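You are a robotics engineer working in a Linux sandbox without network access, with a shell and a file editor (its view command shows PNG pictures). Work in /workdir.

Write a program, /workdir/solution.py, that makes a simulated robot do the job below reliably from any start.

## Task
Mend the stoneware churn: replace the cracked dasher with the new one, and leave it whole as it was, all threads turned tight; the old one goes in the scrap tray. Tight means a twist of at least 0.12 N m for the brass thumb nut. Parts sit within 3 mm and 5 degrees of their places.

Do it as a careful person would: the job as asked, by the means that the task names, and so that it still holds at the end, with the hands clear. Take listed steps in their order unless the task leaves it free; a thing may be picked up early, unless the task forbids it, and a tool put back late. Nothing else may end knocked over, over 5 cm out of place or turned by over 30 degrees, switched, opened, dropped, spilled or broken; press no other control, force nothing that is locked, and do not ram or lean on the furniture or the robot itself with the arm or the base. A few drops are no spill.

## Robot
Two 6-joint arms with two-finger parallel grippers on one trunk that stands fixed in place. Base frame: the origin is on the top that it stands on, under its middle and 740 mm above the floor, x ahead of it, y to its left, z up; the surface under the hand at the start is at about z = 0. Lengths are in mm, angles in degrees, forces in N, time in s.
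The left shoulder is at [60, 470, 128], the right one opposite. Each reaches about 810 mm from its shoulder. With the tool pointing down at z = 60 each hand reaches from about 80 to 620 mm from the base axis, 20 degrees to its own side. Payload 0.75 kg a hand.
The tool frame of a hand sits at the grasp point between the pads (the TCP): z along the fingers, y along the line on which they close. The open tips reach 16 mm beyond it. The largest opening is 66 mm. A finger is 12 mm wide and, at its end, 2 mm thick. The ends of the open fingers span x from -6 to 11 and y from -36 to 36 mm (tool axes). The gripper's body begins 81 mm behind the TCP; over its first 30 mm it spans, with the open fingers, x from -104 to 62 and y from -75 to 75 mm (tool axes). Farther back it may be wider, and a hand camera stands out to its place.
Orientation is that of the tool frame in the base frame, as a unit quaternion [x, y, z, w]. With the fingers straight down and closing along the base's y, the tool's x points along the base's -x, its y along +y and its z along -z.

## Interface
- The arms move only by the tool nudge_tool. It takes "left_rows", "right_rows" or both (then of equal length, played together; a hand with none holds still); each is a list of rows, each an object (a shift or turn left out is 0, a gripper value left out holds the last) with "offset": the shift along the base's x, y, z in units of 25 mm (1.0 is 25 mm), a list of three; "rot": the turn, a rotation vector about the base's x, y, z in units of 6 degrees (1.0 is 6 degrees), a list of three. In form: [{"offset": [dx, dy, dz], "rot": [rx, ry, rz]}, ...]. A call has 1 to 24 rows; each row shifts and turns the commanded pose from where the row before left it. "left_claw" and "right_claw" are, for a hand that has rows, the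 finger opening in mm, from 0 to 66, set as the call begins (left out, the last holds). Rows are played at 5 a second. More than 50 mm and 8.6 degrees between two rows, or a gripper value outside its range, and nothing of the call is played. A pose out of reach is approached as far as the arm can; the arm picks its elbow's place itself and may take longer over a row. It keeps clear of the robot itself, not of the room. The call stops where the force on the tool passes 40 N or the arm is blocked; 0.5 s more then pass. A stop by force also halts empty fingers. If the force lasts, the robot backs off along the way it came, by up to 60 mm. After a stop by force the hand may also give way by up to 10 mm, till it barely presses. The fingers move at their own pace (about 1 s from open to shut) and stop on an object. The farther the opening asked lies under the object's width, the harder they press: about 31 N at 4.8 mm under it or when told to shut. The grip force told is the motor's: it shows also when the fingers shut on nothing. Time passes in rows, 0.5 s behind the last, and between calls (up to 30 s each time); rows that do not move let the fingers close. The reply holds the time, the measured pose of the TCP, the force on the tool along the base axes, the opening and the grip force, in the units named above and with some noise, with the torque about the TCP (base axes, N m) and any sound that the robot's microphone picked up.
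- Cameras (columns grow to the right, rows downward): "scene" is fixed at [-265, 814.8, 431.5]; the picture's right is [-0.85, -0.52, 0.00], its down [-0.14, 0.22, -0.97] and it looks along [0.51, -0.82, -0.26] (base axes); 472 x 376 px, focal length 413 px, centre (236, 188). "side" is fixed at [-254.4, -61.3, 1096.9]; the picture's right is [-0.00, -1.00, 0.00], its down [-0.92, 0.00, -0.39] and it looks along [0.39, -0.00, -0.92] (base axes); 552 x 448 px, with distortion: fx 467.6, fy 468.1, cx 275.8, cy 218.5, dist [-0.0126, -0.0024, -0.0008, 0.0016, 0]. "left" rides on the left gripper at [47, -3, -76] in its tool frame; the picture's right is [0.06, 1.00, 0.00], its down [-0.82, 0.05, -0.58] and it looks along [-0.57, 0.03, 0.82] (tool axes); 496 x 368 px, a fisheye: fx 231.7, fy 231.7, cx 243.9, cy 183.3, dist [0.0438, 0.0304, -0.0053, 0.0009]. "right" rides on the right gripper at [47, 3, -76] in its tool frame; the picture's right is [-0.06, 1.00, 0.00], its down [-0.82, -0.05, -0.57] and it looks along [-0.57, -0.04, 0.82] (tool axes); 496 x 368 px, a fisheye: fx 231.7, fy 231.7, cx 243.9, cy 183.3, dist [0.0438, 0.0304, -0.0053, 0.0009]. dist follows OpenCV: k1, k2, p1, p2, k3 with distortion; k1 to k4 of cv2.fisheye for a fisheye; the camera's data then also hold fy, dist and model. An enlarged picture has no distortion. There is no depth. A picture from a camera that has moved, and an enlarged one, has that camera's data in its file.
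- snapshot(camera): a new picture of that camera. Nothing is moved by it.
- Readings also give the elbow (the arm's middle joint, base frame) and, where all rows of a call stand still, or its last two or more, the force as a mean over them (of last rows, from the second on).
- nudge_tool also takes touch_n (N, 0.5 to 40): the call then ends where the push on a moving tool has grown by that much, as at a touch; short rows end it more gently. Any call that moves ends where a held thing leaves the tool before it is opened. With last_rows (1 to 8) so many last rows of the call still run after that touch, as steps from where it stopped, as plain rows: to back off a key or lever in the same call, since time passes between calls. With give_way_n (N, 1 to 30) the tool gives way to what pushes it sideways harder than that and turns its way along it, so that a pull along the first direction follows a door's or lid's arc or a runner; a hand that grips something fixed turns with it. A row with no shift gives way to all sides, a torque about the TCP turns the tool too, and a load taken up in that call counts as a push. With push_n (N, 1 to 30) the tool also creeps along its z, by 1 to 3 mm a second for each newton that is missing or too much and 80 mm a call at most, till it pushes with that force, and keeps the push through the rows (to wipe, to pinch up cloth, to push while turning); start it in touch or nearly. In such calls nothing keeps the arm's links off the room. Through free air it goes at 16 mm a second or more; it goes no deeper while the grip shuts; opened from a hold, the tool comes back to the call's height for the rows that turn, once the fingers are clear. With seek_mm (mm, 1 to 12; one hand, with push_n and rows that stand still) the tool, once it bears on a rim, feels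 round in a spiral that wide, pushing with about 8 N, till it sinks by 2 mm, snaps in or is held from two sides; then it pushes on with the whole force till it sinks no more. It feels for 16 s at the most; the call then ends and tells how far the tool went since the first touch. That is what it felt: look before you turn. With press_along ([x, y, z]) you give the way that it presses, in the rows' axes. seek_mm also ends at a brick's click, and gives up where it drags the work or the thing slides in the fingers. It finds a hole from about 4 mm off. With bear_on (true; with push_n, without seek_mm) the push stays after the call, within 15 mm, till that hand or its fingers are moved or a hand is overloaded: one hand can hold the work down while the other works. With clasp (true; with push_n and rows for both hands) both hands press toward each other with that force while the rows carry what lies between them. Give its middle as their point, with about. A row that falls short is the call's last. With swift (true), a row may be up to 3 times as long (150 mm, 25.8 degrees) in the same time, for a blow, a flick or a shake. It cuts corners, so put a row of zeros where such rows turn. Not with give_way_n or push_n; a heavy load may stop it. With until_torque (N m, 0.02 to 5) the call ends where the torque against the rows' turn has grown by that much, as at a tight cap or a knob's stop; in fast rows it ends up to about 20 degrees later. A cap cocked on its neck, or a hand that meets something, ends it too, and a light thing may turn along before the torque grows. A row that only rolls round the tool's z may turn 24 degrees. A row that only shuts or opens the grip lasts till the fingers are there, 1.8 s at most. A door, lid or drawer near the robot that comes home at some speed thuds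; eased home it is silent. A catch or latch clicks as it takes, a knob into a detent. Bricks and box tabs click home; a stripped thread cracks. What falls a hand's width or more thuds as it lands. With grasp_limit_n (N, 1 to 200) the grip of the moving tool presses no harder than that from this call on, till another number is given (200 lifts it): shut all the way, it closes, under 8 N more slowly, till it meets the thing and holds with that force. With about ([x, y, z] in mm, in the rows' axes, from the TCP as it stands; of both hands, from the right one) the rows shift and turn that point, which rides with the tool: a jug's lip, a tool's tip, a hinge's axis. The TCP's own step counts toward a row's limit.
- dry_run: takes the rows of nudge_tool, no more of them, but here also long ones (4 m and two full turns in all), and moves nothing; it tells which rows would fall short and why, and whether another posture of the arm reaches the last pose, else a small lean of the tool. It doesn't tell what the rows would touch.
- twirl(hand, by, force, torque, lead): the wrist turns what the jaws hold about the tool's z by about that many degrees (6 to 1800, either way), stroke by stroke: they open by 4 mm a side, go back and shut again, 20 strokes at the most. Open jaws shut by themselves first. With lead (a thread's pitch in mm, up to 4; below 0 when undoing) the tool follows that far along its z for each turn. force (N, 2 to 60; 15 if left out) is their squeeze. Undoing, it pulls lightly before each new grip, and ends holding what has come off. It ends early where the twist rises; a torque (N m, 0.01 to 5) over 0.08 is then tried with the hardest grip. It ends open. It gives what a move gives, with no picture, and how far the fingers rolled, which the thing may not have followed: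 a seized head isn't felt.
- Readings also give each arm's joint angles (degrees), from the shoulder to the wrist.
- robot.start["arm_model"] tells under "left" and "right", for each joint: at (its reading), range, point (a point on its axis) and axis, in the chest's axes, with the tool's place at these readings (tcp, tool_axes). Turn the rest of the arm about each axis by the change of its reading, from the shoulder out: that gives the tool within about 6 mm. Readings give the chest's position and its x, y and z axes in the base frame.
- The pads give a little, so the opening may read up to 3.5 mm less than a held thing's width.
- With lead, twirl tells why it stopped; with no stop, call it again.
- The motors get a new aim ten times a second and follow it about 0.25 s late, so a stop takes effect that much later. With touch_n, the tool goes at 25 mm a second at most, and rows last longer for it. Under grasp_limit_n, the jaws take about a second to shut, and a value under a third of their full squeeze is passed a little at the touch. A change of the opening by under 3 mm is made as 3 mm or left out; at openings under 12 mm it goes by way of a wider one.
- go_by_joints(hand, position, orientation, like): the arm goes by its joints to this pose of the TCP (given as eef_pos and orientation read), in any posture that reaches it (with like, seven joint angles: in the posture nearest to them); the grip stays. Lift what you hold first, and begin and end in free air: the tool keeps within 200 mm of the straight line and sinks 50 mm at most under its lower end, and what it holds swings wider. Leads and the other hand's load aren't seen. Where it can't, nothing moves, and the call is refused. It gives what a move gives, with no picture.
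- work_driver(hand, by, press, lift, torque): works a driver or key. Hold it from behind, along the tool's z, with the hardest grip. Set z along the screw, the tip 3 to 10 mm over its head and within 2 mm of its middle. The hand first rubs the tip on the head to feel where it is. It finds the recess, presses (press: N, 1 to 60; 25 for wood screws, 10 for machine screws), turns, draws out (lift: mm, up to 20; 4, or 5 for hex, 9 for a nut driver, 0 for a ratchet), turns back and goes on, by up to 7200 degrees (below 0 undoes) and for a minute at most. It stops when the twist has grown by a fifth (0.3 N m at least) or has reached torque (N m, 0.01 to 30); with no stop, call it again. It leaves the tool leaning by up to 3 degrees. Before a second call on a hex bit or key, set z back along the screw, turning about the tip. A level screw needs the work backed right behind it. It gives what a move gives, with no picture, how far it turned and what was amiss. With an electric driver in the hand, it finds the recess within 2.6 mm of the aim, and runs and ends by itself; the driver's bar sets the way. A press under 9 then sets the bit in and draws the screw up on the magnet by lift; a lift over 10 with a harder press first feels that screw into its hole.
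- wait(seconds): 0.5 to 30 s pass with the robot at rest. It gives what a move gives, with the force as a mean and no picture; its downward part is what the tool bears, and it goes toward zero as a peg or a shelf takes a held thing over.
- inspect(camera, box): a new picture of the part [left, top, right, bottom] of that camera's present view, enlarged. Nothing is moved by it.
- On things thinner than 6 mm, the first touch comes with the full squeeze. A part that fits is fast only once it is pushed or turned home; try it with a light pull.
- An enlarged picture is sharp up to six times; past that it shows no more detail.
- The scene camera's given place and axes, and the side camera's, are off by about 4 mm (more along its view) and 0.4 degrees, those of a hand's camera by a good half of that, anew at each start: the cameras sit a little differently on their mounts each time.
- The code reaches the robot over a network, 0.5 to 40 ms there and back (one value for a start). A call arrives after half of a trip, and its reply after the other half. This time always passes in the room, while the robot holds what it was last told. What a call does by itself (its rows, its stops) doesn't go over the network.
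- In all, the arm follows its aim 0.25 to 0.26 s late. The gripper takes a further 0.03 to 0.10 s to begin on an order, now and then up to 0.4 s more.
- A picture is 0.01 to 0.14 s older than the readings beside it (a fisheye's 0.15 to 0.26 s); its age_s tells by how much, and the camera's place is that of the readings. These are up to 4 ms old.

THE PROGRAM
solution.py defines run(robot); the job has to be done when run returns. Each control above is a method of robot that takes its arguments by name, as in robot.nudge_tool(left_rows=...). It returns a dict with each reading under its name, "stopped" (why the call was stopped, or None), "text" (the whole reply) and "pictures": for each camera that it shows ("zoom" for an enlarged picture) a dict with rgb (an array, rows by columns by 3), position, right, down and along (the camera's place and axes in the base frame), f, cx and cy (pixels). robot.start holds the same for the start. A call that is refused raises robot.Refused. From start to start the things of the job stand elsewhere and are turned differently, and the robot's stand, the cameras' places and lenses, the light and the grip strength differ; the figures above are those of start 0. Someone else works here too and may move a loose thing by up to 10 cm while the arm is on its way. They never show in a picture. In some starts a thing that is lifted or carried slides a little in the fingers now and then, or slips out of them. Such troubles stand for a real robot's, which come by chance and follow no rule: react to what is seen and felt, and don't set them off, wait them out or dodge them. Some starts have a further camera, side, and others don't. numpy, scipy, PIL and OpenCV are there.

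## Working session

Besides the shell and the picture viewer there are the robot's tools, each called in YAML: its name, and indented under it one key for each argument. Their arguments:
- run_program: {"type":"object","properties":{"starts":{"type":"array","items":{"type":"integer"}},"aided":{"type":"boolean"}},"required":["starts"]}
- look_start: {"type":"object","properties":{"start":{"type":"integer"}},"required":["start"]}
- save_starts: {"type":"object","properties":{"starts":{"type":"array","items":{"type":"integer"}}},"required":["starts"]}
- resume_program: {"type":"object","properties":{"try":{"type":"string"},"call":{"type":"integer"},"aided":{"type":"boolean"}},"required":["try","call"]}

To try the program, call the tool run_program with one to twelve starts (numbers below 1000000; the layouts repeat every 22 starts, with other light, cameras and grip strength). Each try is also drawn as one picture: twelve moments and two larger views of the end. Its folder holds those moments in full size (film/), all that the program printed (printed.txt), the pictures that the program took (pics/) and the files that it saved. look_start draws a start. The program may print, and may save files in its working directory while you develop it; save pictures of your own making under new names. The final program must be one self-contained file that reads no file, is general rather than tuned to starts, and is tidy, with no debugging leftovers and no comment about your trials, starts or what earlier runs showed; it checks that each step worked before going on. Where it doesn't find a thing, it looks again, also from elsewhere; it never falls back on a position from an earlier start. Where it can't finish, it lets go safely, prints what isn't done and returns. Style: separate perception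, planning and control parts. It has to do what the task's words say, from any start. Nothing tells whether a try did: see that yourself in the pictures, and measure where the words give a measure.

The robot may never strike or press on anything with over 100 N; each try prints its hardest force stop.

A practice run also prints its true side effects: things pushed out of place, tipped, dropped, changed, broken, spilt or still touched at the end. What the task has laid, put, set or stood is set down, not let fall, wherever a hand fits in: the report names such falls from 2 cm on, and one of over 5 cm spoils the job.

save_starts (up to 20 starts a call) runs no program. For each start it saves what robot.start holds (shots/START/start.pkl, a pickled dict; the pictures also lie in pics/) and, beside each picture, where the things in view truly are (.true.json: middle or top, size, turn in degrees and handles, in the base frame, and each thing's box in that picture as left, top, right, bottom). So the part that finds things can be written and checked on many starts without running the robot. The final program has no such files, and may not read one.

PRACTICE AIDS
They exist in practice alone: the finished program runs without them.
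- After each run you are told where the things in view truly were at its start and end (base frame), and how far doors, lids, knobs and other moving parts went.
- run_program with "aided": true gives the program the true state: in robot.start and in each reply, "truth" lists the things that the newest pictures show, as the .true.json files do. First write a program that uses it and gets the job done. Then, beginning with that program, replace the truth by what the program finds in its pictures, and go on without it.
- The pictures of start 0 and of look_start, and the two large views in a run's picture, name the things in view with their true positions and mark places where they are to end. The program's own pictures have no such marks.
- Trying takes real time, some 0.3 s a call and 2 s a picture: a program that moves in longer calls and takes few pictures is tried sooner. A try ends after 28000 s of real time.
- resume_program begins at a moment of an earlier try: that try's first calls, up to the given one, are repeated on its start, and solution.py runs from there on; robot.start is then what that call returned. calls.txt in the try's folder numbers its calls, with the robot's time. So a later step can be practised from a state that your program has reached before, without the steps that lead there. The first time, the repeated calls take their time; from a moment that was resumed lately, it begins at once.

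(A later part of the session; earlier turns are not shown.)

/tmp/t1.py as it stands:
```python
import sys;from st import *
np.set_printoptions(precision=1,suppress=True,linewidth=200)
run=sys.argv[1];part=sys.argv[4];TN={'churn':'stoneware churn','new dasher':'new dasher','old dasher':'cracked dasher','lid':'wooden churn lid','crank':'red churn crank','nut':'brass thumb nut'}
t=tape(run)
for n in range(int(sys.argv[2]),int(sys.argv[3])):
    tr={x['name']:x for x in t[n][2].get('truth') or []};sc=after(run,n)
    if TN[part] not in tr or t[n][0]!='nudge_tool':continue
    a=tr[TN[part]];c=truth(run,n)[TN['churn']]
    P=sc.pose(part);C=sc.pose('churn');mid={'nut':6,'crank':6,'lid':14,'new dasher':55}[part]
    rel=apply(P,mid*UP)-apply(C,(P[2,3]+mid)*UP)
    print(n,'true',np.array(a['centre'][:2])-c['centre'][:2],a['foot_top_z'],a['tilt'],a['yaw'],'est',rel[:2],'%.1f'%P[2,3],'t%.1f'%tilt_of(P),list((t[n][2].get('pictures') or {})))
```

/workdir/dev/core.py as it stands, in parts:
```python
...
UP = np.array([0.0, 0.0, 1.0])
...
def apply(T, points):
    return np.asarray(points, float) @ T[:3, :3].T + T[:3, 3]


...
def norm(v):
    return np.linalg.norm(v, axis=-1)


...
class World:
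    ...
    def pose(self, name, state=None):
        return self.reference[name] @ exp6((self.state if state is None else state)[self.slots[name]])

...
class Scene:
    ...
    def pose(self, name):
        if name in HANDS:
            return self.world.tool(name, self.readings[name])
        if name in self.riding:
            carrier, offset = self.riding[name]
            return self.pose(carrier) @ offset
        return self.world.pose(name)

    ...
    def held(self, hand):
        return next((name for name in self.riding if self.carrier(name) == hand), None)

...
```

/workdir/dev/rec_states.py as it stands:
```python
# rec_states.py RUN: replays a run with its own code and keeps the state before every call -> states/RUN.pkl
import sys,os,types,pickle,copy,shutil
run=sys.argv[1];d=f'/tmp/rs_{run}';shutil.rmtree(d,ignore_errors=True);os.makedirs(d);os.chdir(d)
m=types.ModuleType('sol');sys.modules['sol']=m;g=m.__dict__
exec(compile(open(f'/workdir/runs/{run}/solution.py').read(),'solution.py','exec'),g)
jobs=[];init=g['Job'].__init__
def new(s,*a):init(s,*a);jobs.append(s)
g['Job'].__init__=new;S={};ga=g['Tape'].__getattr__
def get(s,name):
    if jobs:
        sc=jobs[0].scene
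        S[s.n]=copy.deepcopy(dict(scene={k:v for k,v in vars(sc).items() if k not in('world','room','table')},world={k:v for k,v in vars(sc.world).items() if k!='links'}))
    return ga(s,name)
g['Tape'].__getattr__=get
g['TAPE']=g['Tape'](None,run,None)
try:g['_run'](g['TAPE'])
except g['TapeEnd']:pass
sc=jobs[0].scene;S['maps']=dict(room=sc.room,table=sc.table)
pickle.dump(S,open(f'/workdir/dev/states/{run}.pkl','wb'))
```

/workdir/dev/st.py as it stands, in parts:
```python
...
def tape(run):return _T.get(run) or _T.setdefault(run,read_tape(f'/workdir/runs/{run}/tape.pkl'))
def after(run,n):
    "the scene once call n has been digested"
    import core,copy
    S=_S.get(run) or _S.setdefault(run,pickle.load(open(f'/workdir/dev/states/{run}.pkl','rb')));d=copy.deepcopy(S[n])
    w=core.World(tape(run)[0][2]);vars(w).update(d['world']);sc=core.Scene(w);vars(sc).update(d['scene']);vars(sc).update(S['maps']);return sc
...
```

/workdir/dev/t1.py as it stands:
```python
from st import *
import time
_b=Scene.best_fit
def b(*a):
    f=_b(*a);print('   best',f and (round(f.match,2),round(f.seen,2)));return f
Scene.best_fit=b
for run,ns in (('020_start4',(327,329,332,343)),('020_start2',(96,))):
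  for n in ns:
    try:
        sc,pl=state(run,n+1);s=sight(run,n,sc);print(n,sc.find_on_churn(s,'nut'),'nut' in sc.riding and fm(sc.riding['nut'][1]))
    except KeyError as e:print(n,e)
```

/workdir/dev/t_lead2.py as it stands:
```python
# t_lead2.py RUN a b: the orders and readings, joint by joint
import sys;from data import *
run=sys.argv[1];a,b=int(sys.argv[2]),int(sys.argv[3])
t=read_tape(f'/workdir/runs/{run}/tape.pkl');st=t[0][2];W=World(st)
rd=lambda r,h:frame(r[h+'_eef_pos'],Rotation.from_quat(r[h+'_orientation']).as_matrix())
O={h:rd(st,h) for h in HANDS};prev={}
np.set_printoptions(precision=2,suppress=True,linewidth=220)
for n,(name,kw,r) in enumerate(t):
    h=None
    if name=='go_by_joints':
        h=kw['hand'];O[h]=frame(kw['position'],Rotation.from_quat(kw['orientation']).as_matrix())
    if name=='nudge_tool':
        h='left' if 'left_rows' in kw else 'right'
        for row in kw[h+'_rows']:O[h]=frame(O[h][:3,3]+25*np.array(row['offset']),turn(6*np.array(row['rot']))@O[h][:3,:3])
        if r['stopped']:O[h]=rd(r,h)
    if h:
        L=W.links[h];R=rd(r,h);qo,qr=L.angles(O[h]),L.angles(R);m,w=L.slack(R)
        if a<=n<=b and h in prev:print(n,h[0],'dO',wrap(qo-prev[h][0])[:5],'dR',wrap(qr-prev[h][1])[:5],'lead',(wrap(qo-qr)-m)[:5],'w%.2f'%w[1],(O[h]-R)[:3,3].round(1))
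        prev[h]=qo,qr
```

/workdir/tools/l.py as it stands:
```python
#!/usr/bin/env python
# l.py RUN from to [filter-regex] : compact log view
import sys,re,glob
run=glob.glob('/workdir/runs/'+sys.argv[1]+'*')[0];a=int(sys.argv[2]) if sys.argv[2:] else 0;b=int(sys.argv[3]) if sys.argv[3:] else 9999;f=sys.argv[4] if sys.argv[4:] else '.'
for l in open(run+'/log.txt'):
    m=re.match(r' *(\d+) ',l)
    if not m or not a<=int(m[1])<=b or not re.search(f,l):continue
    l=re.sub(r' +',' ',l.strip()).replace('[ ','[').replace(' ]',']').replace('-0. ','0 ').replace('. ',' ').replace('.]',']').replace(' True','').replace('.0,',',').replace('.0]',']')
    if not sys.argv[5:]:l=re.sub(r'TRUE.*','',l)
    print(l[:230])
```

```bash
cd /workdir/dev; export OMP_NUM_THREADS=1 OPENBLAS_NUM_THREADS=1; mv /tmp/t1.py t_rel.py; python t_rel.py 023_start23 843 880 nut; python t_rel.py 023_start23 735 776 nut
```

```text
843 true [-21.  47.] [175.0, 187.0] 1 -25.0 est [-18.6  47.9] 174.5 t0.6 []
845 true [-4.  0.] [165.0, 177.0] 1 -25.0 est [-2.   1.5] 164.1 t0.4 []
847 true [-1. -1.] [158.0, 171.0] 1 -25.0 est [0.8 0.6] 158.0 t0.6 []
848 true [-1. -1.] [157.0, 170.0] 1 -25.0 est [0.6 0. ] 157.1 t0.4 []
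849 true [-2. -2.] [157.0, 169.0] 0 -25.0 est [-0.5 -0.3] 156.6 t0.0 []
850 true [-2. -1.] [157.0, 169.0] 0 -25.0 est [-0.2 -0.2] 156.4 t0.3 []
851 true [-2. -1.] [153.0, 166.0] 0 -25.0 est [-0.4  0.1] 153.1 t0.3 []
852 true [-2. -1.] [153.0, 165.0] 1 -25.0 est [ 0. -0.] 152.5 t0.6 []
853 true [-2. -1.] [153.0, 165.0] 1 -25.0 est [-0.5  0.1] 152.5 t0.9 []
854 true [-3. -2.] [153.0, 165.0] 1 -24.0 est [-1.1 -0.2] 152.4 t1.0 []
855 true [-3. -2.] [153.0, 165.0] 1 -24.0 est [-1.5 -1.3] 152.4 t0.9 []
856 true [-4. -2.] [153.0, 165.0] 1 -24.0 est [-2.1 -0.6] 152.3 t1.0 []
857 true [-4. -3.] [152.0, 166.0] 2 -23.0 est [-2.4 -1.7] 151.9 t1.2 []
858 true [-4. -4.] [152.0, 165.0] 2 -23.0 est [-2.4 -3.2] 152.1 t1.5 []
859 true [-4. -4.] [152.0, 165.0] 2 -23.0 est [-2.4 -3.3] 152.0 t1.5 []
860 true [-4. -3.] [160.0, 173.0] 3 -23.0 est [-2.3 -1.8] 159.5 t1.2 []
861 true [-4. -4.] [168.0, 181.0] 2 -23.0 est [-2.  -2.6] 167.6 t1.6 []
862 true [-5. -5.] [173.0, 186.0] 2 -23.0 est [-3.3 -3.9] 172.6 t1.5 []
864 true [-5. -2.] [215.0, 230.0] 5 20.0 est [-2.6 -0.7] 215.7 t5.2 []
866 true [-3. -1.] [169.0, 181.0] 0 -24.0 est [-0.2  0.8] 168.4 t0.5 []
868 true [-2. -1.] [164.0, 176.0] 0 -24.0 est [-0.   0.8] 163.7 t0.3 []
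869 true [-3. -1.] [158.0, 170.0] 1 -25.0 est [-0.4  0.6] 157.6 t0.8 []
870 true [-2. -1.] [158.0, 170.0] 1 -24.0 est [-0.   0.7] 157.5 t0.7 []
871 true [-2. -1.] [158.0, 170.0] 1 -24.0 est [-0.   0.7] 157.5 t0.7 []
872 true [-3. -1.] [158.0, 170.0] 1 -24.0 est [-0.3  0.5] 157.7 t0.7 []
873 true [-3. -1.] [158.0, 171.0] 1 -24.0 est [-0.3  0.3] 157.8 t0.8 []
874 true [-2. -1.] [155.0, 168.0] 1 -24.0 est [-0.3  0.6] 154.9 t0.9 []
875 true [-3. -1.] [153.0, 165.0] 1 -24.0 est [-0.5  0.2] 152.6 t1.1 []
876 true [-3. -1.] [153.0, 165.0] 1 -24.0 est [-0.5  0.2] 152.7 t1.1 []
877 true [-3. -1.] [153.0, 165.0] 1 -24.0 est [-0.4  0.1] 152.6 t0.9 []
878 true [-3. -1.] [153.0, 165.0] 1 -24.0 est [-0.3  0.1] 152.6 t1.1 []
879 true [-2. -4.] [153.0, 165.0] 1 -24.0 est [ 0.2 -2.2] 152.5 t1.3 []
735 true [ 0. -1.] [158.0, 170.0] 1 -34.0 est [2.  0.1] 157.3 t0.7 []
736 true [-2. -1.] [156.0, 168.0] 1 -34.0 est [-0.1  0.1] 155.1 t0.3 []
737 true [0. 0.] [154.0, 167.0] 1 -34.0 est [1.6 0.6] 153.4 t0.4 []
738 true [0. 0.] [150.0, 163.0] 1 -34.0 est [1.7 0.6] 149.4 t0.6 []
739 true [0. 0.] [150.0, 162.0] 1 -34.0 est [2. 1.] 148.9 t0.6 []
740 true [0. 1.] [151.0, 163.0] 1 -34.0 est [1.4 1.4] 150.3 t0.4 []
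741 true [-1. -1.] [158.0, 170.0] 1 -34.0 est [ 1.  -0.1] 157.0 t0.5 []
742 true [0. 0.] [161.0, 174.0] 1 -34.0 est [2. 1.] 160.5 t0.5 []
743 true [-1.  0.] [165.0, 177.0] 1 -34.0 est [1.1 1.4] 164.2 t0.4 []
744 true [-2.  0.] [168.0, 180.0] 0 -34.0 est [0.  0.9] 167.1 t0.2 []
746 true [-1.  1.] [164.0, 177.0] 1 -34.0 est [1.2 2.2] 163.9 t0.6 []
747 true [-2.  0.] [159.0, 171.0] 0 -34.0 est [0.1 1.8] 158.6 t0.2 []
748 true [-2.  0.] [158.0, 170.0] 0 -34.0 est [0.3 1.5] 156.9 t0.2 []
749 true [-2.  0.] [155.0, 168.0] 1 -34.0 est [0.2 1.4] 155.0 t0.2 []
750 true [0. 1.] [152.0, 164.0] 1 -34.0 est [1.7 1.8] 151.2 t0.6 []
751 true [0. 1.] [152.0, 164.0] 1 -34.0 est [1.8 1.9] 151.1 t0.6 []
752 true [-2.  1.] [154.0, 166.0] 0 -34.0 est [-0.4  2.3] 153.4 t0.2 []
753 true [-1.  0.] [159.0, 171.0] 1 -34.0 est [0.6 1. ] 158.1 t0.2 []
754 true [-2.  0.] [162.0, 174.0] 0 -34.0 est [0.2 1.5] 161.2 t0.2 []
755 true [-2.  0.] [166.0, 178.0] 0 -34.0 est [-0.2  1. ] 165.7 t0.2 []
757 true [-3.  0.] [160.0, 173.0] 0 -34.0 est [-1.5  0.9] 159.5 t0.1 []
758 true [-2.  0.] [160.0, 172.0] 1 -34.0 est [0.3 1.1] 159.0 t0.4 []
759 true [-2.  1.] [157.0, 170.0] 0 -34.0 est [-0.4  2. ] 156.8 t0.4 []
760 true [-4.  0.] [157.0, 170.0] 0 -34.0 est [-2.1  1.4] 156.5 t0.1 []
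761 true [-1.  0.] [156.0, 168.0] 1 -34.0 est [0.4 1.1] 155.2 t0.6 []
762 true [-2.  0.] [156.0, 168.0] 1 -34.0 est [0.3 1.4] 155.1 t0.5 []
763 true [-4.  1.] [156.0, 168.0] 0 -34.0 est [-2.5  1.7] 155.1 t0.2 []
764 true [-2.  1.] [156.0, 168.0] 1 -34.0 est [-0.2  1.8] 155.0 t0.4 []
765 true [-2.  0.] [153.0, 165.0] 1 -34.0 est [-0.1  1.4] 152.2 t0.5 []
766 true [-2.  0.] [153.0, 165.0] 1 -34.0 est [-0.1  1.4] 152.2 t0.6 []
767 true [-2.  0.] [153.0, 165.0] 1 -34.0 est [-0.1  1.4] 152.2 t0.6 []
768 true [-2.  0.] [153.0, 165.0] 1 -34.0 est [-0.2  1.3] 152.2 t0.7 []
769 true [-3.  1.] [153.0, 165.0] 1 -34.0 est [-0.6  2.6] 152.2 t0.9 []
770 true [-3.  1.] [153.0, 165.0] 1 -34.0 est [-0.8  1.7] 152.3 t0.9 []
771 true [-4. -1.] [153.0, 165.0] 1 -34.0 est [-2.2 -0.2] 152.2 t0.8 []
772 true [-6. -1.] [153.0, 165.0] 1 -34.0 est [-4.  -0.2] 152.0 t0.6 []
773 true [-7.  0.] [152.0, 165.0] 1 -34.0 est [-5.3  0.7] 151.9 t0.6 []
774 true [-8. -1.] [152.0, 165.0] 2 -33.0 est [-6.  0.] 152.0 t0.5 []
775 true [-8. -1.] [152.0, 165.0] 2 -33.0 est [-6.  -0.1] 152.0 t0.5 []
```

```bash
cd /workdir/dev; export OMP_NUM_THREADS=1 OPENBLAS_NUM_THREADS=1; cat > t_off.py <<'EOF'
import sys;from st import *
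np.set_printoptions(precision=1,suppress=True,linewidth=200)
run=sys.argv[1];t=tape(run);last=None
for n in range(int(sys.argv[2]),min(int(sys.argv[3]),len(t)-1)):
    if t[n][0] not in('snapshot','inspect'):continue
    sc=after(run,n)
    if 'churn' not in sc.standing:continue
    C=sc.pose('churn');s=' '.join('%s%s%s'%(k[:3],o[:2,3],'?' if k in sc.loose else '') for k,(c,o) in sc.riding.items() if c=='churn')
    if s!=last:print(n,'churn',C[:3,3],(153*C[:2,2]),s)
    last=s
EOF
python t_off.py 023_start23 10 999 | awk 'NR<12 || NR>22'
```

```text
24 churn [214.8  93.4   0. ] [-0. -0.] old[0. 0.]? lid[0. 0.] cra[0. 0.] nut[0. 0.]
34 churn [211.   87.2  -0.1] [-0.1 -0.4] old[0. 0.]? cra[0.  0.2] lid[-0.1 -0.1] nut[-0.1  0.4]
36 churn [211.4  87.3  -0.1] [-0.1 -0.4] old[0. 0.]? cra[0.  0.1] lid[-0.1 -0. ] nut[ 0.2 -0. ]
38 churn [211.4  87.7  -0.1] [-0.1 -0.4] cra[ 0. -0.] lid[-0.1  0. ] nut[-0.1 -0.1] old[0. 0.]?
41 churn [211.6  88.4  -0.1] [-0.1 -0.4] cra[ 0. -0.] lid[-0.1  0. ] old[0. 0.]? nut[-0.3 -0.2]
49 churn [212.1  88.6  -0.1] [-0.1 -0.4] cra[ 0. -0.]? lid[-0.1  0. ] old[0. 0.]? nut[-0.3 -0.2]
54 churn [212.1  88.7  -0.1] [-0.1 -0.4] cra[ 0. -0.]? lid[-0.1  0. ] old[0. 0.]? nut[-0. -0.]
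58 churn [212.6  89.4  -0.1] [-0.1 -0.4] cra[ 0. -0.]? lid[-0.1  0. ] old[0. 0.]? nut[-0.2  0. ]
62 churn [212.6  89.4  -0.1] [-0.1 -0.4] cra[ 0. -0.]? lid[-0.1  0. ] old[0. 0.]? nut[-0.2 -0.1]
67 churn [212.8  89.6  -0.1] [-0.1 -0.4] cra[ 0. -0.]? lid[-0.1  0. ] old[0. 0.]? nut[-0.2 -0.2]
71 churn [213.3  90.2  -0.1] [-0.1 -0.4] cra[ 0. -0.]? lid[-0.1  0. ] old[0. 0.]? nut[-0.3 -0.1]
511 churn [221.9  96.1  -0.1] [ 0.1 -0.8] new[-0.6 -0. ] lid[-1.1  0.4]?
512 churn [221.9  96.1  -0.1] [ 0.1 -0.8] new[-0.6 -0. ] lid[-1.2  1.1]
532 churn [221.9  95.8  -0.1] [ 0.  -0.8] lid[-1.2  1.1] new[-0.7 -0.1]
605 churn [221.7  95.7  -0.1] [ 0.  -0.8] lid[-1.2  1.1] new[-0.5  0.1]
675 churn [221.4  95.4  -0.1] [ 0.  -0.8] lid[-1.2  1.1] new[-0.7  0.2]
693 churn [221.1  95.4  -0.1] [ 0.  -0.8] lid[-1.2  1.1] new[-0.7  0.2] cra[-1.4  1.1]?
694 churn [221.1  95.4  -0.1] [ 0.  -0.8] lid[-1.2  1.1] new[-0.7  0.2] cra[-1.7  1.3]
697 churn [220.9  95.2  -0.1] [ 0.  -0.8] lid[-1.2  1.1] new[-0.7  0.2] cra[-1.4  1.4]
707 churn [220.9  95.2  -0.1] [ 0.  -0.8] lid[-1.2  1.1] cra[-0.8  1.7]? new[ 0.7 -0.2]?
708 churn [220.9  95.2  -0.1] [ 0.  -0.8] lid[-1.2  1.1] new[ 0.7 -0.2]? cra[-1.4  2.3]
```

```bash
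cd /workdir/dev; export OMP_NUM_THREADS=1 OPENBLAS_NUM_THREADS=1; python ../tools/l.py 023_start26 273 287 | cut -c1-110;  python t_rel.py 023_start26 276 287 'new dasher'; python t_lead2.py 023_start26 275 286
```

```text
273  r s3.0 <[180.5 -12.3 239.9]|175 t1.1> [5 20 6] gap 17.8 [-0.2 0.1] lag 0.0 push -0
274  r s3.0 <[180.8 -12.7 235.9]|174 t1.4> [6 19 6] gap 13.8 [-0.7 0.8] lag 0.0 push 0
275  r s3.0 <[180.1 -11.9 234.1]|174 t1.2> [4 18 7] gap 12.0 [0.3 -0.2] lag 1.2 push 0
276  r s3.0 <[180.1 -12 231.1]|174 t1.3> [5 18 8] gap 9.0 [0.1 -0.1] lag 0.0 push 1
277  r s3.0 <[179.9 -12.5 231]|174 t1.0> [3 18 8] gap 8.9 [0.1 -0.1] lag 2.9 push 1
278  r s3.0 <[179.9 -13.1 231]|174 t0.7> [3 12 6] gap 8.9 [-0.1 -0] lag 5.9 push -1
279  r stir <[179.1 -14.9 231.1]|174 t0.8> F [2 14 4] Tz 0.04 op 19.6
280  r s3.0 <[179.3 -15 231]|174 t0.6> [1 10 8] gap 8.9 [0.3 1.4] lag 9.9 push 1
281  r stir <[178.4 -16.1 230.8]|174 t0.6> F [-1 -1 -6] Tz -0.04 op 19.6
282  r stir <[177.1 -16.2 231.1]|174 t0.3> F [3 14 8] Tz 0.02 op 19.6
283  r stir <[175.5 -16.3 231.2]|174 t0.2> F [2 13 8] Tz 0.03 op 19.7
284  r stir <[173.1 -16.7 231.3]|174 t0.4> F [-2 2 -3] Tz 0.02 op 19.7
285  r stir <[171.6 -16.2 231.3]|174 t0.5> F [2 16 12] Tz 0.03 op 19.7
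286  r s3.0 <[173.8 -16.1 231.3]|174 t0.3> [0 11 14] gap 9.2 [6.7 1.8] lag 18.2 push 6
286 X trial new dasher [-1.2 -0.2] False stirs 6 calls 272 286 gap 113.2
287  r relax <[173.8 -16 232.1]|174 t0.4> F [-2 -9 -8] Tz 0.00 op 19.6
276 true [-1.  0.] [141.0, 254.0] 1 -119.0 est [-0.9  0.6] 143.0 t0.6 []
277 true [-1. -1.] [142.0, 253.0] 0 -118.0 est [-1.   0.3] 142.9 t0.3 []
278 true [-1. -1.] [142.0, 253.0] 0 -119.0 est [-0.9 -0.1] 142.9 t0.1 []
279 true [-2. -3.] [141.0, 254.0] 1 -119.0 est [-1.7 -2. ] 143.0 t0.0 []
280 true [-2. -3.] [141.0, 254.0] 1 -118.0 est [-1.5 -1.8] 142.9 t0.5 []
281 true [-2. -3.] [140.0, 255.0] 2 -118.0 est [-2.5 -3.1] 142.7 t0.3 []
282 true [-3. -3.] [138.0, 256.0] 3 -118.0 est [-4.  -3.1] 143.0 t0.6 []
283 true [-4. -3.] [137.0, 258.0] 4 -118.0 est [-5.7 -3.1] 143.1 t0.7 []
284 true [-6. -4.] [135.0, 260.0] 6 -118.0 est [-8.3 -3.5] 143.3 t1.1 []
285 true [-6. -3.] [134.0, 261.0] 7 -117.0 est [-9.8 -3. ] 143.3 t1.2 []
286 true [-5. -3.] [136.0, 259.0] 5 -118.0 est [-7.3 -2.7] 143.2 t1.0 []
275 r dO [ 0.   -0.17  0.94  0.24 -0.81] dR [ 0.    0.    0.35  0.25 -0.41] lead [ 0.09 -1.52  0.82  0.14 -0.73] w1.34 [-2.3 -4.1 21.1]
276 r dO [ 0.   -0.17  0.87 -0.42 -0.68] dR [ 0.04 -0.22  0.94 -0.11 -0.75] lead [ 0.05 -1.47  0.74 -0.17 -0.66] w1.34 [-0.9 -4.3 21.1]
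277 r dO [ 0.01 -0.15  0.83 -0.03 -0.67] dR [ 0.02 -0.49  0.81 -0.03 -0.68] lead [ 0.03 -1.13  0.76 -0.17 -0.66] w1.33 [-0.6 -3.7 18.1]
278 r dO [ 0.   -0.16  0.84 -0.03 -0.67] dR [ 0.   -0.49  0.81 -0.04 -0.67] lead [ 0.03 -0.81  0.79 -0.16 -0.66] w1.33 [-0.5 -3.1 15.1]
279 r dO [-0.28 -0.06  0.29  0.16  1.06] dR [ 0.05 -0.41  0.63 -0.03 -0.11] lead [-0.3  -0.47  0.45  0.03  0.51] w1.33 [ 0.9 -6.1 13.7]
280 r dO [ 0.01 -0.14  0.81 -0.05 -1.87] dR [-0.02 -0.45  0.73 -0.01 -0.76] lead [-0.27 -0.17  0.52 -0.01 -0.61] w1.32 [ 1.9 -1.9 11. ]
281 r dO [ 0.02 -0.06  0.28  0.01  1.  ] dR [-0.   -0.09  0.18  0.17  0.19] lead [-0.25 -0.13  0.63 -0.17  0.2 ] w1.32 [ 1.5 -4.9  9.9]
282 r dO [-0.   -0.03  0.25  0.17  0.2 ] dR [-0.   -0.13  0.15  0.36 -0.05] lead [-0.25 -0.04  0.73 -0.36  0.46] w1.32 [ 1.9 -6.   8.5]
283 r dO [ 0.01 -0.04  0.25  0.36 -0.05] dR [ 0.14 -0.21  0.32  0.13 -0.19] lead [-0.38  0.12  0.67 -0.13  0.6 ] w1.32 [ 2.2 -6.1  7.4]
284 r dO [ 0.13 -0.03  0.24  0.13 -0.19] dR [ 0.12 -0.28  0.43  0.36 -0.19] lead [-0.37  0.37  0.48 -0.36  0.6 ] w1.32 [ 3.1 -5.3  6.3]
285 r dO [ 0.12 -0.04  0.26  0.36 -0.19] dR [ 0.14  0.05 -0.08  0.11  0.06] lead [-0.39  0.28  0.82 -0.11  0.35] w1.32 [ 2.4 -5.3  5.3]
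286 r dO [ 0.02  0.07  0.46 -1.04 -1.47] dR [-0.05 -0.25  0.41 -0.49 -0.62] lead [-0.32  0.59  0.87 -0.66 -0.5 ] w1.31 [ 4.5 -2.3  2.6]
```

```bash
cd /workdir/dev; export OMP_NUM_THREADS=1 OPENBLAS_NUM_THREADS=1; (python rec_states.py 022_start31 > /dev/null; python rec_states.py 021_start5 >/dev/null) & (python rec_states.py 022_start37 >/dev/null;python rec_states.py 021_start15 >/dev/null); wait; cat > t_bias.py <<'EOF'
# t_bias.py RUN...: believed minus true place of the held part against the churn, while it hovers over it
import sys;from st import *
np.set_printoptions(precision=1,suppress=True,linewidth=200)
TN={'churn':'stoneware churn','new dasher':'new dasher','old dasher':'cracked dasher','lid':'wooden churn lid','crank':'red churn crank','nut':'brass thumb nut'}
for run in sys.argv[1:]:
    t=tape(run);c=None;groups=[];key=None;pics=0
    for n in range(40,len(t)-1):
        tr={x['name']:x for x in t[n][2].get('truth') or []};c=tr.get(TN['churn'],c)
        if t[n][0]!='nudge_tool':pics+=1;continue
        sc=after(run,n);h='left' if 'left_rows' in t[n][1] else 'right';part=sc.held(h)
        if part not in('new dasher','nut','lid') or TN[part] not in tr or not c or 'new dasher' not in sc.riding:continue
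        a=tr[TN[part]];P=sc.pose(part);C=sc.pose('churn');mid={'nut':6,'lid':14,'new dasher':55}[part]
        rel=apply(P,mid*UP)-apply(C,(P[2,3]+mid)*UP)
        if norm(rel[:2])>6 or not (153 if part!='lid' else 131)<P[2,3]<172:continue
        if (part,pics)!=key:key=(part,pics);groups.append([part,n,[]])
        groups[-1][2].append(rel[:2]-(np.array(a['centre'][:2])-c['centre'][:2]))
    print(run,*['%s@%d%s'%(p[:3],n,np.mean(e,0)) for p,n,e in groups if len(e)>2])
EOF
python t_bias.py 021_start5 021_start15 022_start31 022_start37 023_start23 023_start26
```

```text
021_start5 lid@290[1.2 0.6] nut@388[ 1.  -0.5]
021_start15
022_start31 new@194[-0.2  1. ] lid@244[ 1.  -0.3] nut@329[1.8 0.5]
022_start37 new@224[-1.3  0.3] lid@305[-0.5  0.6] nut@396[-0.7  0.5]
023_start23 new@258[1.2 5.1] new@263[1.2 5.4] new@279[1.2 5.7] new@344[0.6 0.4] lid@395[0.2 0.9] lid@428[-0.5  0.8] lid@458[-0.3  0.5] lid@487[-0.5  0.5] nut@729[1.9 1. ] nut@746[2.  1.3] nut@757[1.9 0.9] nut@784[1.9 0.6] nut@800[2.1 1. ] nut@820[2.  1.4] nut@847[1.7 1.3] nut@868[2.3 1.5] nut@892[1.9 1.1] nut@919[2.2 1.4] nut@945[1.7 1.4] nut@967[1.9 1.4]
023_start26 new@199[0.1 0.7] new@218[0.  0.7] new@241[0.2 0.6] new@271[-0.6  1. ] new@294[0.2 0.6] new@312[0.2 1. ] lid@379[1.3 1.1] lid@404[0.7 0.2] lid@436[ 0.6 -0. ] lid@468[1.3 0.5] nut@666[ 0.2 -0.9] nut@685[ 0.5 -0.8] nut@696[ 0.4 -1.2] nut@719[ 1.  -1.7] nut@737[ 0.7 -1.7] nut@748[ 0.4 -1.8] nut@764[ 0.6 -1.5]
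```

```bash
cd /workdir/dev; python ../tools/l.py 023_start23 150 175 . 1| cut -c1-210; echo; python ../tools/l.py 023_start23 292 325 . 1| cut -c1-210
```

```text
150  r travel <[206.7 65.2 163]|-105 t29.5> F [-3 -14 -4] Tz 0.04 op 42.0
151  r s25.0 <[209.4 77.3 141.2]|-105 t29.5> [-4 -13 -1] gap 29.2 [0.9 1.5] lag 0.0 push 0
152  r s17.5 <[212.2 86.8 127.1]|-105 t30.3> [-2 -15 -2] gap 12.0 [0.2 0.2] lag 0.0 push -0
153  r s7.2 <[213.4 91 120.4]|-105 t30.3> [-3 -14 -1] gap 4.0 [0.1 -0] lag 0.0 push -0
154  r s3.5 <[214 93.1 118.1]|-105 t30.3> [-4 -13 -1] gap 0.9 [-0.1 -0.7] lag 0.4 push -0
155  r relax <[212.6 93.8 118.3]|-105 t30.3> F [-1 -4 1] Tz 0.02 op 20.4
155 > lift right old dasher
156  r s4.0 <[212.3 92.4 118.1]|-105 t29.8> [-2 -6 -6] gap 137.2 [0.3 1.5] lag 4.2 push -4
157  r s4.0 <[212.3 92.9 122.1]|-105 t29.7> [-3 -8 -5] gap 133.1 [0.3 1] lag 0.0 push -4
158  r s4.0 <[212.2 92.5 122.6]|-105 t29.5> [-2 -3 -6] gap 132.6 [0.4 1.4] lag 3.5 push -3
159  r s4.0 <[212.5 93.3 124.8]|-105 t29.6> [-2 -7 -7] gap 130.4 [0.1 0.6] lag 5.3 push -2
160  r s22.0 <[212.1 93.5 140.3]|-104 t28.8> [-1 -1 -7] gap 134.9 [0.5 0.4] lag 11.8 push -2
161  r s22.0 <[212.5 93.1 163.4]|-104 t29.5> [0 -2 -8] gap 111.8 [0.1 0.8] lag 0.0 push -2
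162  r s22.0 <[212.8 93 184.5]|-105 t29.5> [1 -1 -8] gap 90.7 [-0.2 0.8] lag 0.0 push -1
163  r s22.0 <[212 93 206.5]|-104 t29.4> [1 -2 -8] gap 68.7 [0.6 0.8] lag 0.0 push -2
164  r s22.0 <[211.9 92.9 228.3]|-104 t29.7> [-4 -18 -8] gap 47.0 [0.7 0.9] lag 0.0 push -1
165  r s22.0 <[213.3 93.7 249.7]|-104 t29.7> [-4 -18 -9] gap 25.5 [-0.7 0.2] lag 0.0 push 0
166  r s15.3 <[211.8 94.3 264.9]|-104 t29.9> [-5 -19 -11] gap 10.4 [0.8 -0.4] lag 0.0 push 1
167  r pause <[211.8 94.5 265.2]|-104 t29.9> F [-5 -18 -10] Tz -0.09 op 19.6
168 # measure old dasher False m 0.49 s 0.68 <[213.5 91.2 176.8]|-94 t0.6> d [0 0 0 0 0 0] off <[46.5 -1 75.2]|-13 t30.2> TRUE(167) [215, 104] z[176, 288] yaw -85.0 tilt 1
168 ! lift Trouble("the old dasher doesn't show where it should")
168 ! bring Trouble("the old dasher doesn't show where it should")
168 > recover old dasher
168 > withdraw right
169  r relax <[211.2 93.4 265.7]|-104 t29.6> F [0 -1 0] Tz 0.00 op 19.6
169 > locate old dasher
170 # measure old dasher False m 0.47 s 0.79 <[212.8 89.6 177.4]|-94 t0.8> d [0 0 0 0 0 0] off <[46.5 -1 75.2]|-13 t30.2> TRUE(169) [215, 103] z[177, 289] yaw -85.0 tilt 1
170 > bring old dasher table
170 > set_down right old dasher <[380 50 0]|0 t0.0> None
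171  r travel <[379.5 52.8 136.5]|-116 t30.4> F [2 4 5] Tz -0.06 op 19.6
172 # measure old dasher False m 0.48 s 0.76 <[379.8 50.4 48.1]|-105 t0.3> d [0 0 0 0 0 0] off <[46.5 -1 75.2]|-13 t30.2> TRUE(171) [386, 58] z[48, 161] yaw -97.0 tilt 1
173  r s25.0 <[379 52.4 110.2]|-116 t30.4> [-1 -1 2] gap 21.8 [0.5 0.5] lag 0.0 push -4
174  r s13.1 <[378.9 52.7 95.9]|-116 t30.2> [1 4 4] gap 7.5 [0.7 0.2] lag 0.0 push -2
175  r s3.0 <[379.3 52.6 92.4]|-116 t30.5> [1 2 3] gap 9.0 [0.2 0.2] lag 0.0 push -2

292  r s5.0 <[222.6 99 246.1]|-102 t21.9> [-5 -20 -10] gap 5.7 [-0.9 0.4] lag 0.0 push -1
292 > regard right churn <[221.5 96.2 262.5]|-105 t30.0>
293  r travel <[221.9 93.4 242]|-87 t18.7> F [-1 -10 -3] Tz 0.01 op 19.6
294 # observe churn False m 0.75 s 0.15 <[221.8 95.7 -0]|-95 t0.4> d [0 0 0 0 0 0] TRUE(293) [216, 102] z[0, 153] yaw -94.0 tilt 0
294 # find churn False m 0.54 s 0.17 <[221.8 95.7 -0]|-95 t0.4> d [0 0 0 0 0 0] TRUE(293) [216, 102] z[0, 153] yaw -94.0 tilt 0
294 ! regard Trouble("the churn doesn't show where it was")
294 ! bring Trouble("the churn doesn't show where it was")
294 > recover new dasher
294 > withdraw right
295  r relax <[223.3 87.2 239.9]|-113 t17.4> F [-1 -6 5] Tz 0.00 op 19.6
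296  r s9.0 <[209.9 88 227.3]|-136 t16.8> [6 18 4] gap 27.7 [13.3 -0.9] lag 21.7 push -13
297 REFUSED nudge_tool row 1 steps farther than a row can; nothing moved
297 ! withdraw Refused('row 1 steps farther than a row can; nothing moved')
297 ! recover Refused('row 1 steps farther than a row can; nothing moved')
297 > recover new dasher
297 > withdraw right
298  r relax <[207.4 87.8 196.6]|-159 t18.9> F [9 26 7] Tz 0.06 op 19.6
299  r s12.0 <[205.3 113.8 217.7]|-179 t29.3> [9 24 7] gap 4.0 [2 -26.1] lag 0.0 push -16
300  r s3.5 <[197.7 127.5 254.6]|-161 t33.4> [-7 -19 -10] gap -32.9 [9.7 -39.7] lag 0.0 push 0
300 > locate churn
300 > search churn (<[221.8 95.7 -0]|-95 t0.4>)
302  r travel <[326.2 -449.2 309.7]|160 t5.1> F [10 2 6] Tz -0.03 op 19.6
303  l travel <[209.6 123.1 307.9]|113 t0.3> F [-4 10 -8] Tz -0.07 op 66.0
304 # observe churn m 0.91 s 1.00 <[222.1 96.4 -0.1]|-95 t0.4> d [-0.7 0.3 -0.1 0 0 -0.4] TRUE(303) [216, 102] z[0, 153] yaw -94.0 tilt 0
304 < search (sight)
304 > locate new dasher
305 # measure new dasher m 0.94 s 0.75 <[297.1 -435.5 229.3]|92 t17.4> d [-5.1 -8.8 -1.5 -7.9 4.4 -0] off <[26.4 -1.7 82.4]|68 t13.5> TRUE(303) [308, -445] z[209, 355] yaw -88.0 tilt 17
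305 > bring new dasher churn
306  l travel <[329.5 446.8 329.1]|175 t0.3> F [8 -1 5] Tz 0.03 op 66.0
306 > set_down right new dasher <[380 30 0]|0 t0.0> None
308  r travel <[381.4 32.3 112.9]|-152 t11.9> F [-13 -20 -5] Tz -0.05 op 19.6
309 # measure new dasher m 0.89 s 0.75 <[361.9 35.7 28.7]|141 t10.2> d [0.1 -0.1 0 -0.1 -0.1 0] off <[26.3 -1.6 82.4]|68 t13.4> TRUE(308) [364, 33] z[19, 148] yaw -38.0 tilt 10
310  r s16.0 <[370.2 41.2 92.6]|-128 t11.9> [-3 -6 -3] gap 6.3 [14 -6.1] lag 0.0 push -8
311  r s3.0 <[367.2 38.4 89.5]|-150 t13.7> [13 18 8] gap 8.2 [16.9 -3.3] lag 0.0 push 2
312  r s3.0 <[354.9 45.6 91]|-131 t13.2> [-8 -13 0] gap 9.7 [29.3 -10.5] lag 4.5 push -7
313  r s3.0 <[353.9 46.5 90.3]|-129 t13.0> [10 14 10] gap 9.0 [30.2 -11.5] lag 6.8 push 4
313 > let_go right new dasher
314  r relax <[356.4 46.5 89.6]|-153 t15.0> F [8 12 14] Tz 0.12 op 20.0
315  r let_go <[355.3 25.6 126.7]|-176 t17.2> F [-1 -2 -6] Tz 0.00 op 42.4
316 # observe new dasher False m 0.25 s 0.95 <[344.1 43.4 0]|164 t0.0> d [0 0 0 0 0 0] TRUE(315) [348, 44] z[0, 111] yaw -39.0 tilt 0
316 # find new dasher False m 0.69 s 0.92 <[344.1 43.4 0]|164 t0.0> d [0 0 0 0 0 0] TRUE(315) [348, 44] z[0, 111] yaw -39.0 tilt 0
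316 ! set_down Trouble("the new dasher doesn't show where it was")
316 ! bring Trouble("the new dasher doesn't show where it was")
316 > recover new dasher
316 > withdraw right
317  r relax <[352.4 24.9 107.2]|162 t21.5> F [7 12 3] Tz 0.12 op 42.4
318  r s25.0 <[368.7 30.2 156]|141 t30.4> [6 9 -2] gap 25.0 [-12.2 -21.2] lag 0.0 push -4
319  r s15.0 <[381.9 35 202.3]|160 t32.5> [-12 -16 -7] gap -17.6 [-21.6 -41.1] lag 0.0 push -7
319 > locate new dasher
319 > search new dasher (<[344.1 43.4 0]|164 t0.0>)
321  r travel <[326.1 -448 310.1]|160 t5.0> F [9 2 6] Tz -0.02 op 66.0
322  l travel <[299 111.9 306]|124 t5.8> F [-5 11 -10] Tz -0.06 op 66.0
323 # observe new dasher False m 0.43 s 0.99 <[344.1 43.4 0]|164 t0.0> d [0 0 0 0 0 0] TRUE(322) [348, 39] z[0, 111] yaw -40.0 tilt 0
323 # observe new dasher m 0.86 s 1.00 <[354 33.1 0]|139 t0.0> d [-0.4 0.4 0 0 0 -0.2] TRUE(322) [348, 39] z[0, 111] yaw -40.0 tilt 0
323 # find new dasher m 0.86 s 1.00 <[354 33.1 0]|139 t0.0> d [-12.4 7.2 0 0 0 -25.1] TRUE(322) [348, 39] z[0, 111] yaw -40.0 tilt 0
323 < search (sight)
323 > bring new dasher churn
323 > take_hold left new dasher <[354.4 31.2 86]|104 t0.0>
324  l travel <[354.5 30.9 153.9]|104 t0.2> F [-10 16 -6] Tz 0.02 op 42.0
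325 # observe new dasher m 0.87 s 0.97 <[355.7 32 -0]|139 t0.0> d [-2 -0.3 0 0 0 -0] TRUE(324) [348, 39] z[0, 111] yaw -40.0 tilt 0
```

```bash
cd /workdir/dev; export OMP_NUM_THREADS=1 OPENBLAS_NUM_THREADS=1; cat > t_j.py <<'EOF'
import sys;from st import *
run=sys.argv[1];t=tape(run)
for n in range(int(sys.argv[2]),int(sys.argv[3])):
    name,kw,r=t[n]
    if name in('nudge_tool','go_by_joints') and 'refused' not in r:
        h=kw.get('hand') or ('left' if 'left_rows' in kw else 'right')
        print(n,name[:5],h[0],len(kw.get(h+'_rows',[])),np.round(r[h+'_joint angles']).astype(int),np.round(r[h+'_eef_pos']).astype(int),[l[:200] for l in r['text'].split('\n') if not l.startswith(('left_','right_','t:','chest','truth'))] if sys.argv[4:] else '')
EOF
python t_j.py 023_start23 238 241;  python t_j.py 023_start23 250 264; python t_j.py 023_start23 276 320 1 | cut -c1-330;  python t_lead2.py 023_start23 286 300
```

```text
239 nudge r 8 [75 30  0 49 -2 74 -2] [222  93 243] 
250 nudge r 1 [75 27  0 57 -2 66 -2] [222  94 223] 
251 nudge r 24 [75 27  0 58 -2 66 -2] [221  93 219] 
252 nudge r 1 [75 27  0 58 -2 66 -2] [221  93 216] 
253 nudge r 1 [75 27  0 58 -2 66 -2] [221  93 215] 
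254 nudge r 1 [75 28  0 57 -2 67 -2] [221  93 219] 
255 nudge r 1 [75 28  0 56 -2 68 -2] [221  94 221] 
256 nudge r 1 [75 28  0 55 -2 69 -2] [222  93 225] 
257 nudge r 1 [75 28  0 54 -2 70 -2] [222  93 230] 
258 nudge r 1 [74 29  0 52 -3 71 -2] [226  93 236] 
259 nudge r 1 [74 29  0 50 -2 72 -2] [224  93 241] 
260 nudge r 1 [74 29  0 50 -2 73 -2] [222  94 245] 
261 nudge r 3 [75 30  0 48 -2 74 -2] [222  93 246] 
263 nudge r 1 [74 32  0 45 -1 78 -6] [222  94 241] 
276 nudge r 1 [74 33  0 41  0 80 -6] [223  95 244] ["right joints allow a turn about the tool's z of: [180.0, -170.0]"]
277 nudge r 3 [74 34  0 40 -1 82 -6] [222  93 243] ["right joints allow a turn about the tool's z of: [180.0, -170.0]"]
279 nudge r 1 [74 37  0 34  0 87 -6] [221  95 240] ["right joints allow a turn about the tool's z of: [180.0, -170.0]"]
280 nudge r 1 [74 38  0 34  0 87 -6] [220  94 235] ["right joints allow a turn about the tool's z of: [180.0, -170.0]"]
281 nudge r 24 [74 39  0 35 -1 87 -6] [221  94 219] ["right joints allow a turn about the tool's z of: [180.0, -170.0]"]
282 nudge r 1 [74 38  0 37 -1 85 -6] [222  95 211] ["right joints allow a turn about the tool's z of: [180.0, -170.0]"]
283 nudge r 1 [74 38  0 38 -1 85 -6] [222  96 209] ["right joints allow a turn about the tool's z of: [180.0, -170.0]"]
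284 nudge r 1 [74 38  0 39  0 84 -6] [222  96 208] ["right joints allow a turn about the tool's z of: [180.0, -170.0]"]
285 nudge r 1 [74 37  0 40  0 83 -6] [222  95 212] ["right joints allow a turn about the tool's z of: [180.0, -170.0]"]
286 nudge r 1 [74 37  0 40  0 84 -6] [222  95 213] ["right joints allow a turn about the tool's z of: [180.0, -170.0]"]
287 nudge r 1 [74 38  0 37  0 86 -6] [222  95 220] ["right joints allow a turn about the tool's z of: [180.0, -170.0]"]
288 nudge r 1 [74 38  0 35 -1 87 -5] [222  94 224] ["right joints allow a turn about the tool's z of: [180.0, -170.0]"]
289 nudge r 1 [74 39  0 33  0 88 -5] [221  95 229] ["right joints allow a turn about the tool's z of: [180.0, -170.0]"]
290 nudge r 1 [74 40  0 30  0 90 -5] [221  95 233] ["right joints allow a turn about the tool's z of: [180.0, -170.0]"]
291 nudge r 1 [74 40  0 29  0 91 -5] [221  94 237] ["right joints allow a turn about the tool's z of: [180.0, -170.0]"]
292 nudge r 1 [74 42  0 24 -1 94 -5] [222  95 244] ["right joints allow a turn about the tool's z of: [180.0, -170.0]"]
293 nudge r 20 [ 74  47   0  16  -2 101 -19] [222  90 240] ['right hand out of reach, approached as far as the arm can: row 5 (row 5: the arm is stretched; short by 3.0 mm and 5.0 degrees)', "right joints allow a turn about the tool's z of: [190.0, -150.0]"]
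295 nudge r 13 [ 73  48   0  13   2 104   5] [223  84 237] ['right hand out of reach, approached as far as the arm can: row 6 (row 6: the arm is stretched; short by 2.0 mm and 6.0 degrees)', "right joints allow a turn about the tool's z of: [170.0, -180.0]"]
296 nudge r 3 [ 73  46   0  20   6 101  29] [210  84 224] ["right joints allow a turn about the tool's z of: [140.0, -200.0]"]
298 nudge r 5 [71 41  0 36 11 92 50] [207  84 193] ["right joints allow a turn about the tool's z of: [120.0, -220.0]"]
299 nudge r 3 [71 38  0 41 15 80 71] [204 110 213] ["right joints allow a turn about the tool's z of: [100.0, -240.0]"]
300 nudge r 5 [72 41  0 28 17 85 53] [197 124 249] ["right joints allow a turn about the tool's z of: [120.0, -220.0]"]
301 nudge r 24 [ 20  -1   0  76  13 104  38] [ 368 -310  308] ["right joints allow a turn about the tool's z of: [130.0, -210.0]"]
302 nudge r 10 [  2 -14   0  89   2 109  22] [ 322 -452  310] ["right joints allow a turn about the tool's z of: [150.0, -190.0]"]
303 nudge l 17 [ 67   5   0  68  -3 109   1] [210 135 308] ["left joints allow a turn about the tool's z of: [170.0, -170.0]"]
306 nudge l 17 [  5 -14   0  86  -3 111   1] [320 456 329] ["left joints allow a turn about the tool's z of: [170.0, -170.0]"]
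307 nudge r 24 [54 43  0 46  2 83 28] [390   4 119] ["right joints allow a turn about the tool's z of: [140.0, -200.0]"]
308 nudge r 3 [57 48  0 38  2 85 27] [379  29 111] ["right joints allow a turn about the tool's z of: [140.0, -200.0]"]
310 nudge r 5 [58 47  0 43  1 80  4] [368  38  90] ["right joints allow a turn about the tool's z of: [170.0, -170.0]"]
311 nudge r 3 [58 44  0 50  2 75 25] [365  35  87] ["right joints allow a turn about the tool's z of: [140.0, -200.0]"]
312 nudge r 4 [60 45  0 48  2 76  7] [353  42  89] ["right joints allow a turn about the tool's z of: [160.0, -180.0]"]
313 nudge r 1 [60 45  0 48  1 76  6] [352  43  88] ["right joints allow a turn about the tool's z of: [170.0, -180.0]"]
314 nudge r 5 [58 45  0 49  6 76 27] [354  43  87] ["right joints allow a turn about the tool's z of: [140.0, -200.0]"]
315 nudge r 10 [56 39  0 52 10 79 49] [353  22 123] ["right joints allow a turn about the tool's z of: [120.0, -220.0]"]
317 nudge r 5 [54 38  0 60 15 72 69] [349  22 103] ["right joints allow a turn about the tool's z of: [100.0, -240.0]"]
318 nudge r 4 [53 32  0 62 19 65 88] [364  28 151] ["right joints allow a turn about the tool's z of: [80.0, -260.0]"]
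319 nudge r 6 [51 34  0 50 20 73 71] [378  33 197] ["right joints allow a turn about the tool's z of: [100.0, -240.0]"]
286 r dO [ 0.03  2.63 -1.77  0.01  1.34] dR [ 0.01  0.07 -0.42 -0.02  0.37] lead [ 0.05  1.41 -1.84  0.2   1.05] w1.44 [-1.   0.8 13. ]
287 r dO [ 0.02  0.49 -1.8   0.02  0.93] dR [-0.01  1.02 -3.21  0.07  2.28] lead [ 0.08  0.88 -0.42  0.15 -0.29] w1.44 [-1.   1.4 11.2]
288 r dO [ 0.03  0.65 -1.88 -0.43  1.79] dR [-0.01  0.39 -1.55 -0.1   1.31] lead [ 0.12  1.13 -0.75 -0.18  0.18] w1.44 [-0.5  0.6 10. ]
289 r dO [-0.01  0.73 -2.25  0.58  1.29] dR [-0.    0.67 -2.17  0.21  1.37] lead [ 0.11  1.19 -0.83  0.18  0.11] w1.44 [-1.5  1.2  9.9]
290 r dO [ 0.02  0.85 -2.51 -0.49  1.62] dR [ 0.02  1.04 -2.79 -0.1   1.82] lead [ 0.1   1.01 -0.55 -0.21 -0.09] w1.44 [-0.2  0.5 10.3]
291 r dO [ 0.02  0.83 -2.5  -0.1   1.79] dR [ 0.01  0.39 -1.5  -0.11  1.19] lead [ 0.11  1.44 -1.54 -0.2   0.52] w1.44 [-0.3  0.6 11.1]
292 r dO [ 0.02  1.29 -3.34 -0.02  1.67] dR [-0.03  1.41 -3.87 -0.15  1.99] lead [ 0.16  1.31 -1.01 -0.06  0.2 ] w1.44 [-1.3  0.7  9.5]
293 r dO [  0.18 -14.24  21.87  -1.18 -17.27] dR [ 0.18  3.75 -7.07 -0.8   6.47] lead [  0.16 -16.66  27.93  -0.44 -23.54] w1.45 [-0.9 -2.4 45.1]
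295 r dO [ -0.16  16.53 -27.68   0.44  23.41] dR [-1.53  0.08 -0.    3.64  1.73] lead [ 1.53 -0.2   0.25 -3.64 -1.85] w1.45 [-2.1  3.3 19.5]
296 r dO [ 0.01 -1.54 -0.05  2.75  2.91] dR [-0.12  0.01  2.46  4.15 -0.19] lead [ 1.65 -1.73 -2.26 -5.04  1.25] w1.46 [-0.4 -3.9 47.3]Traceback (most recent call last):
  File "/workdir/dev/t_lead2.py", line 15, in <module>
    if r['stopped']:O[h]=rd(r,h)
       ~^^^^^^^^^^^
KeyError: 'stopped'
```

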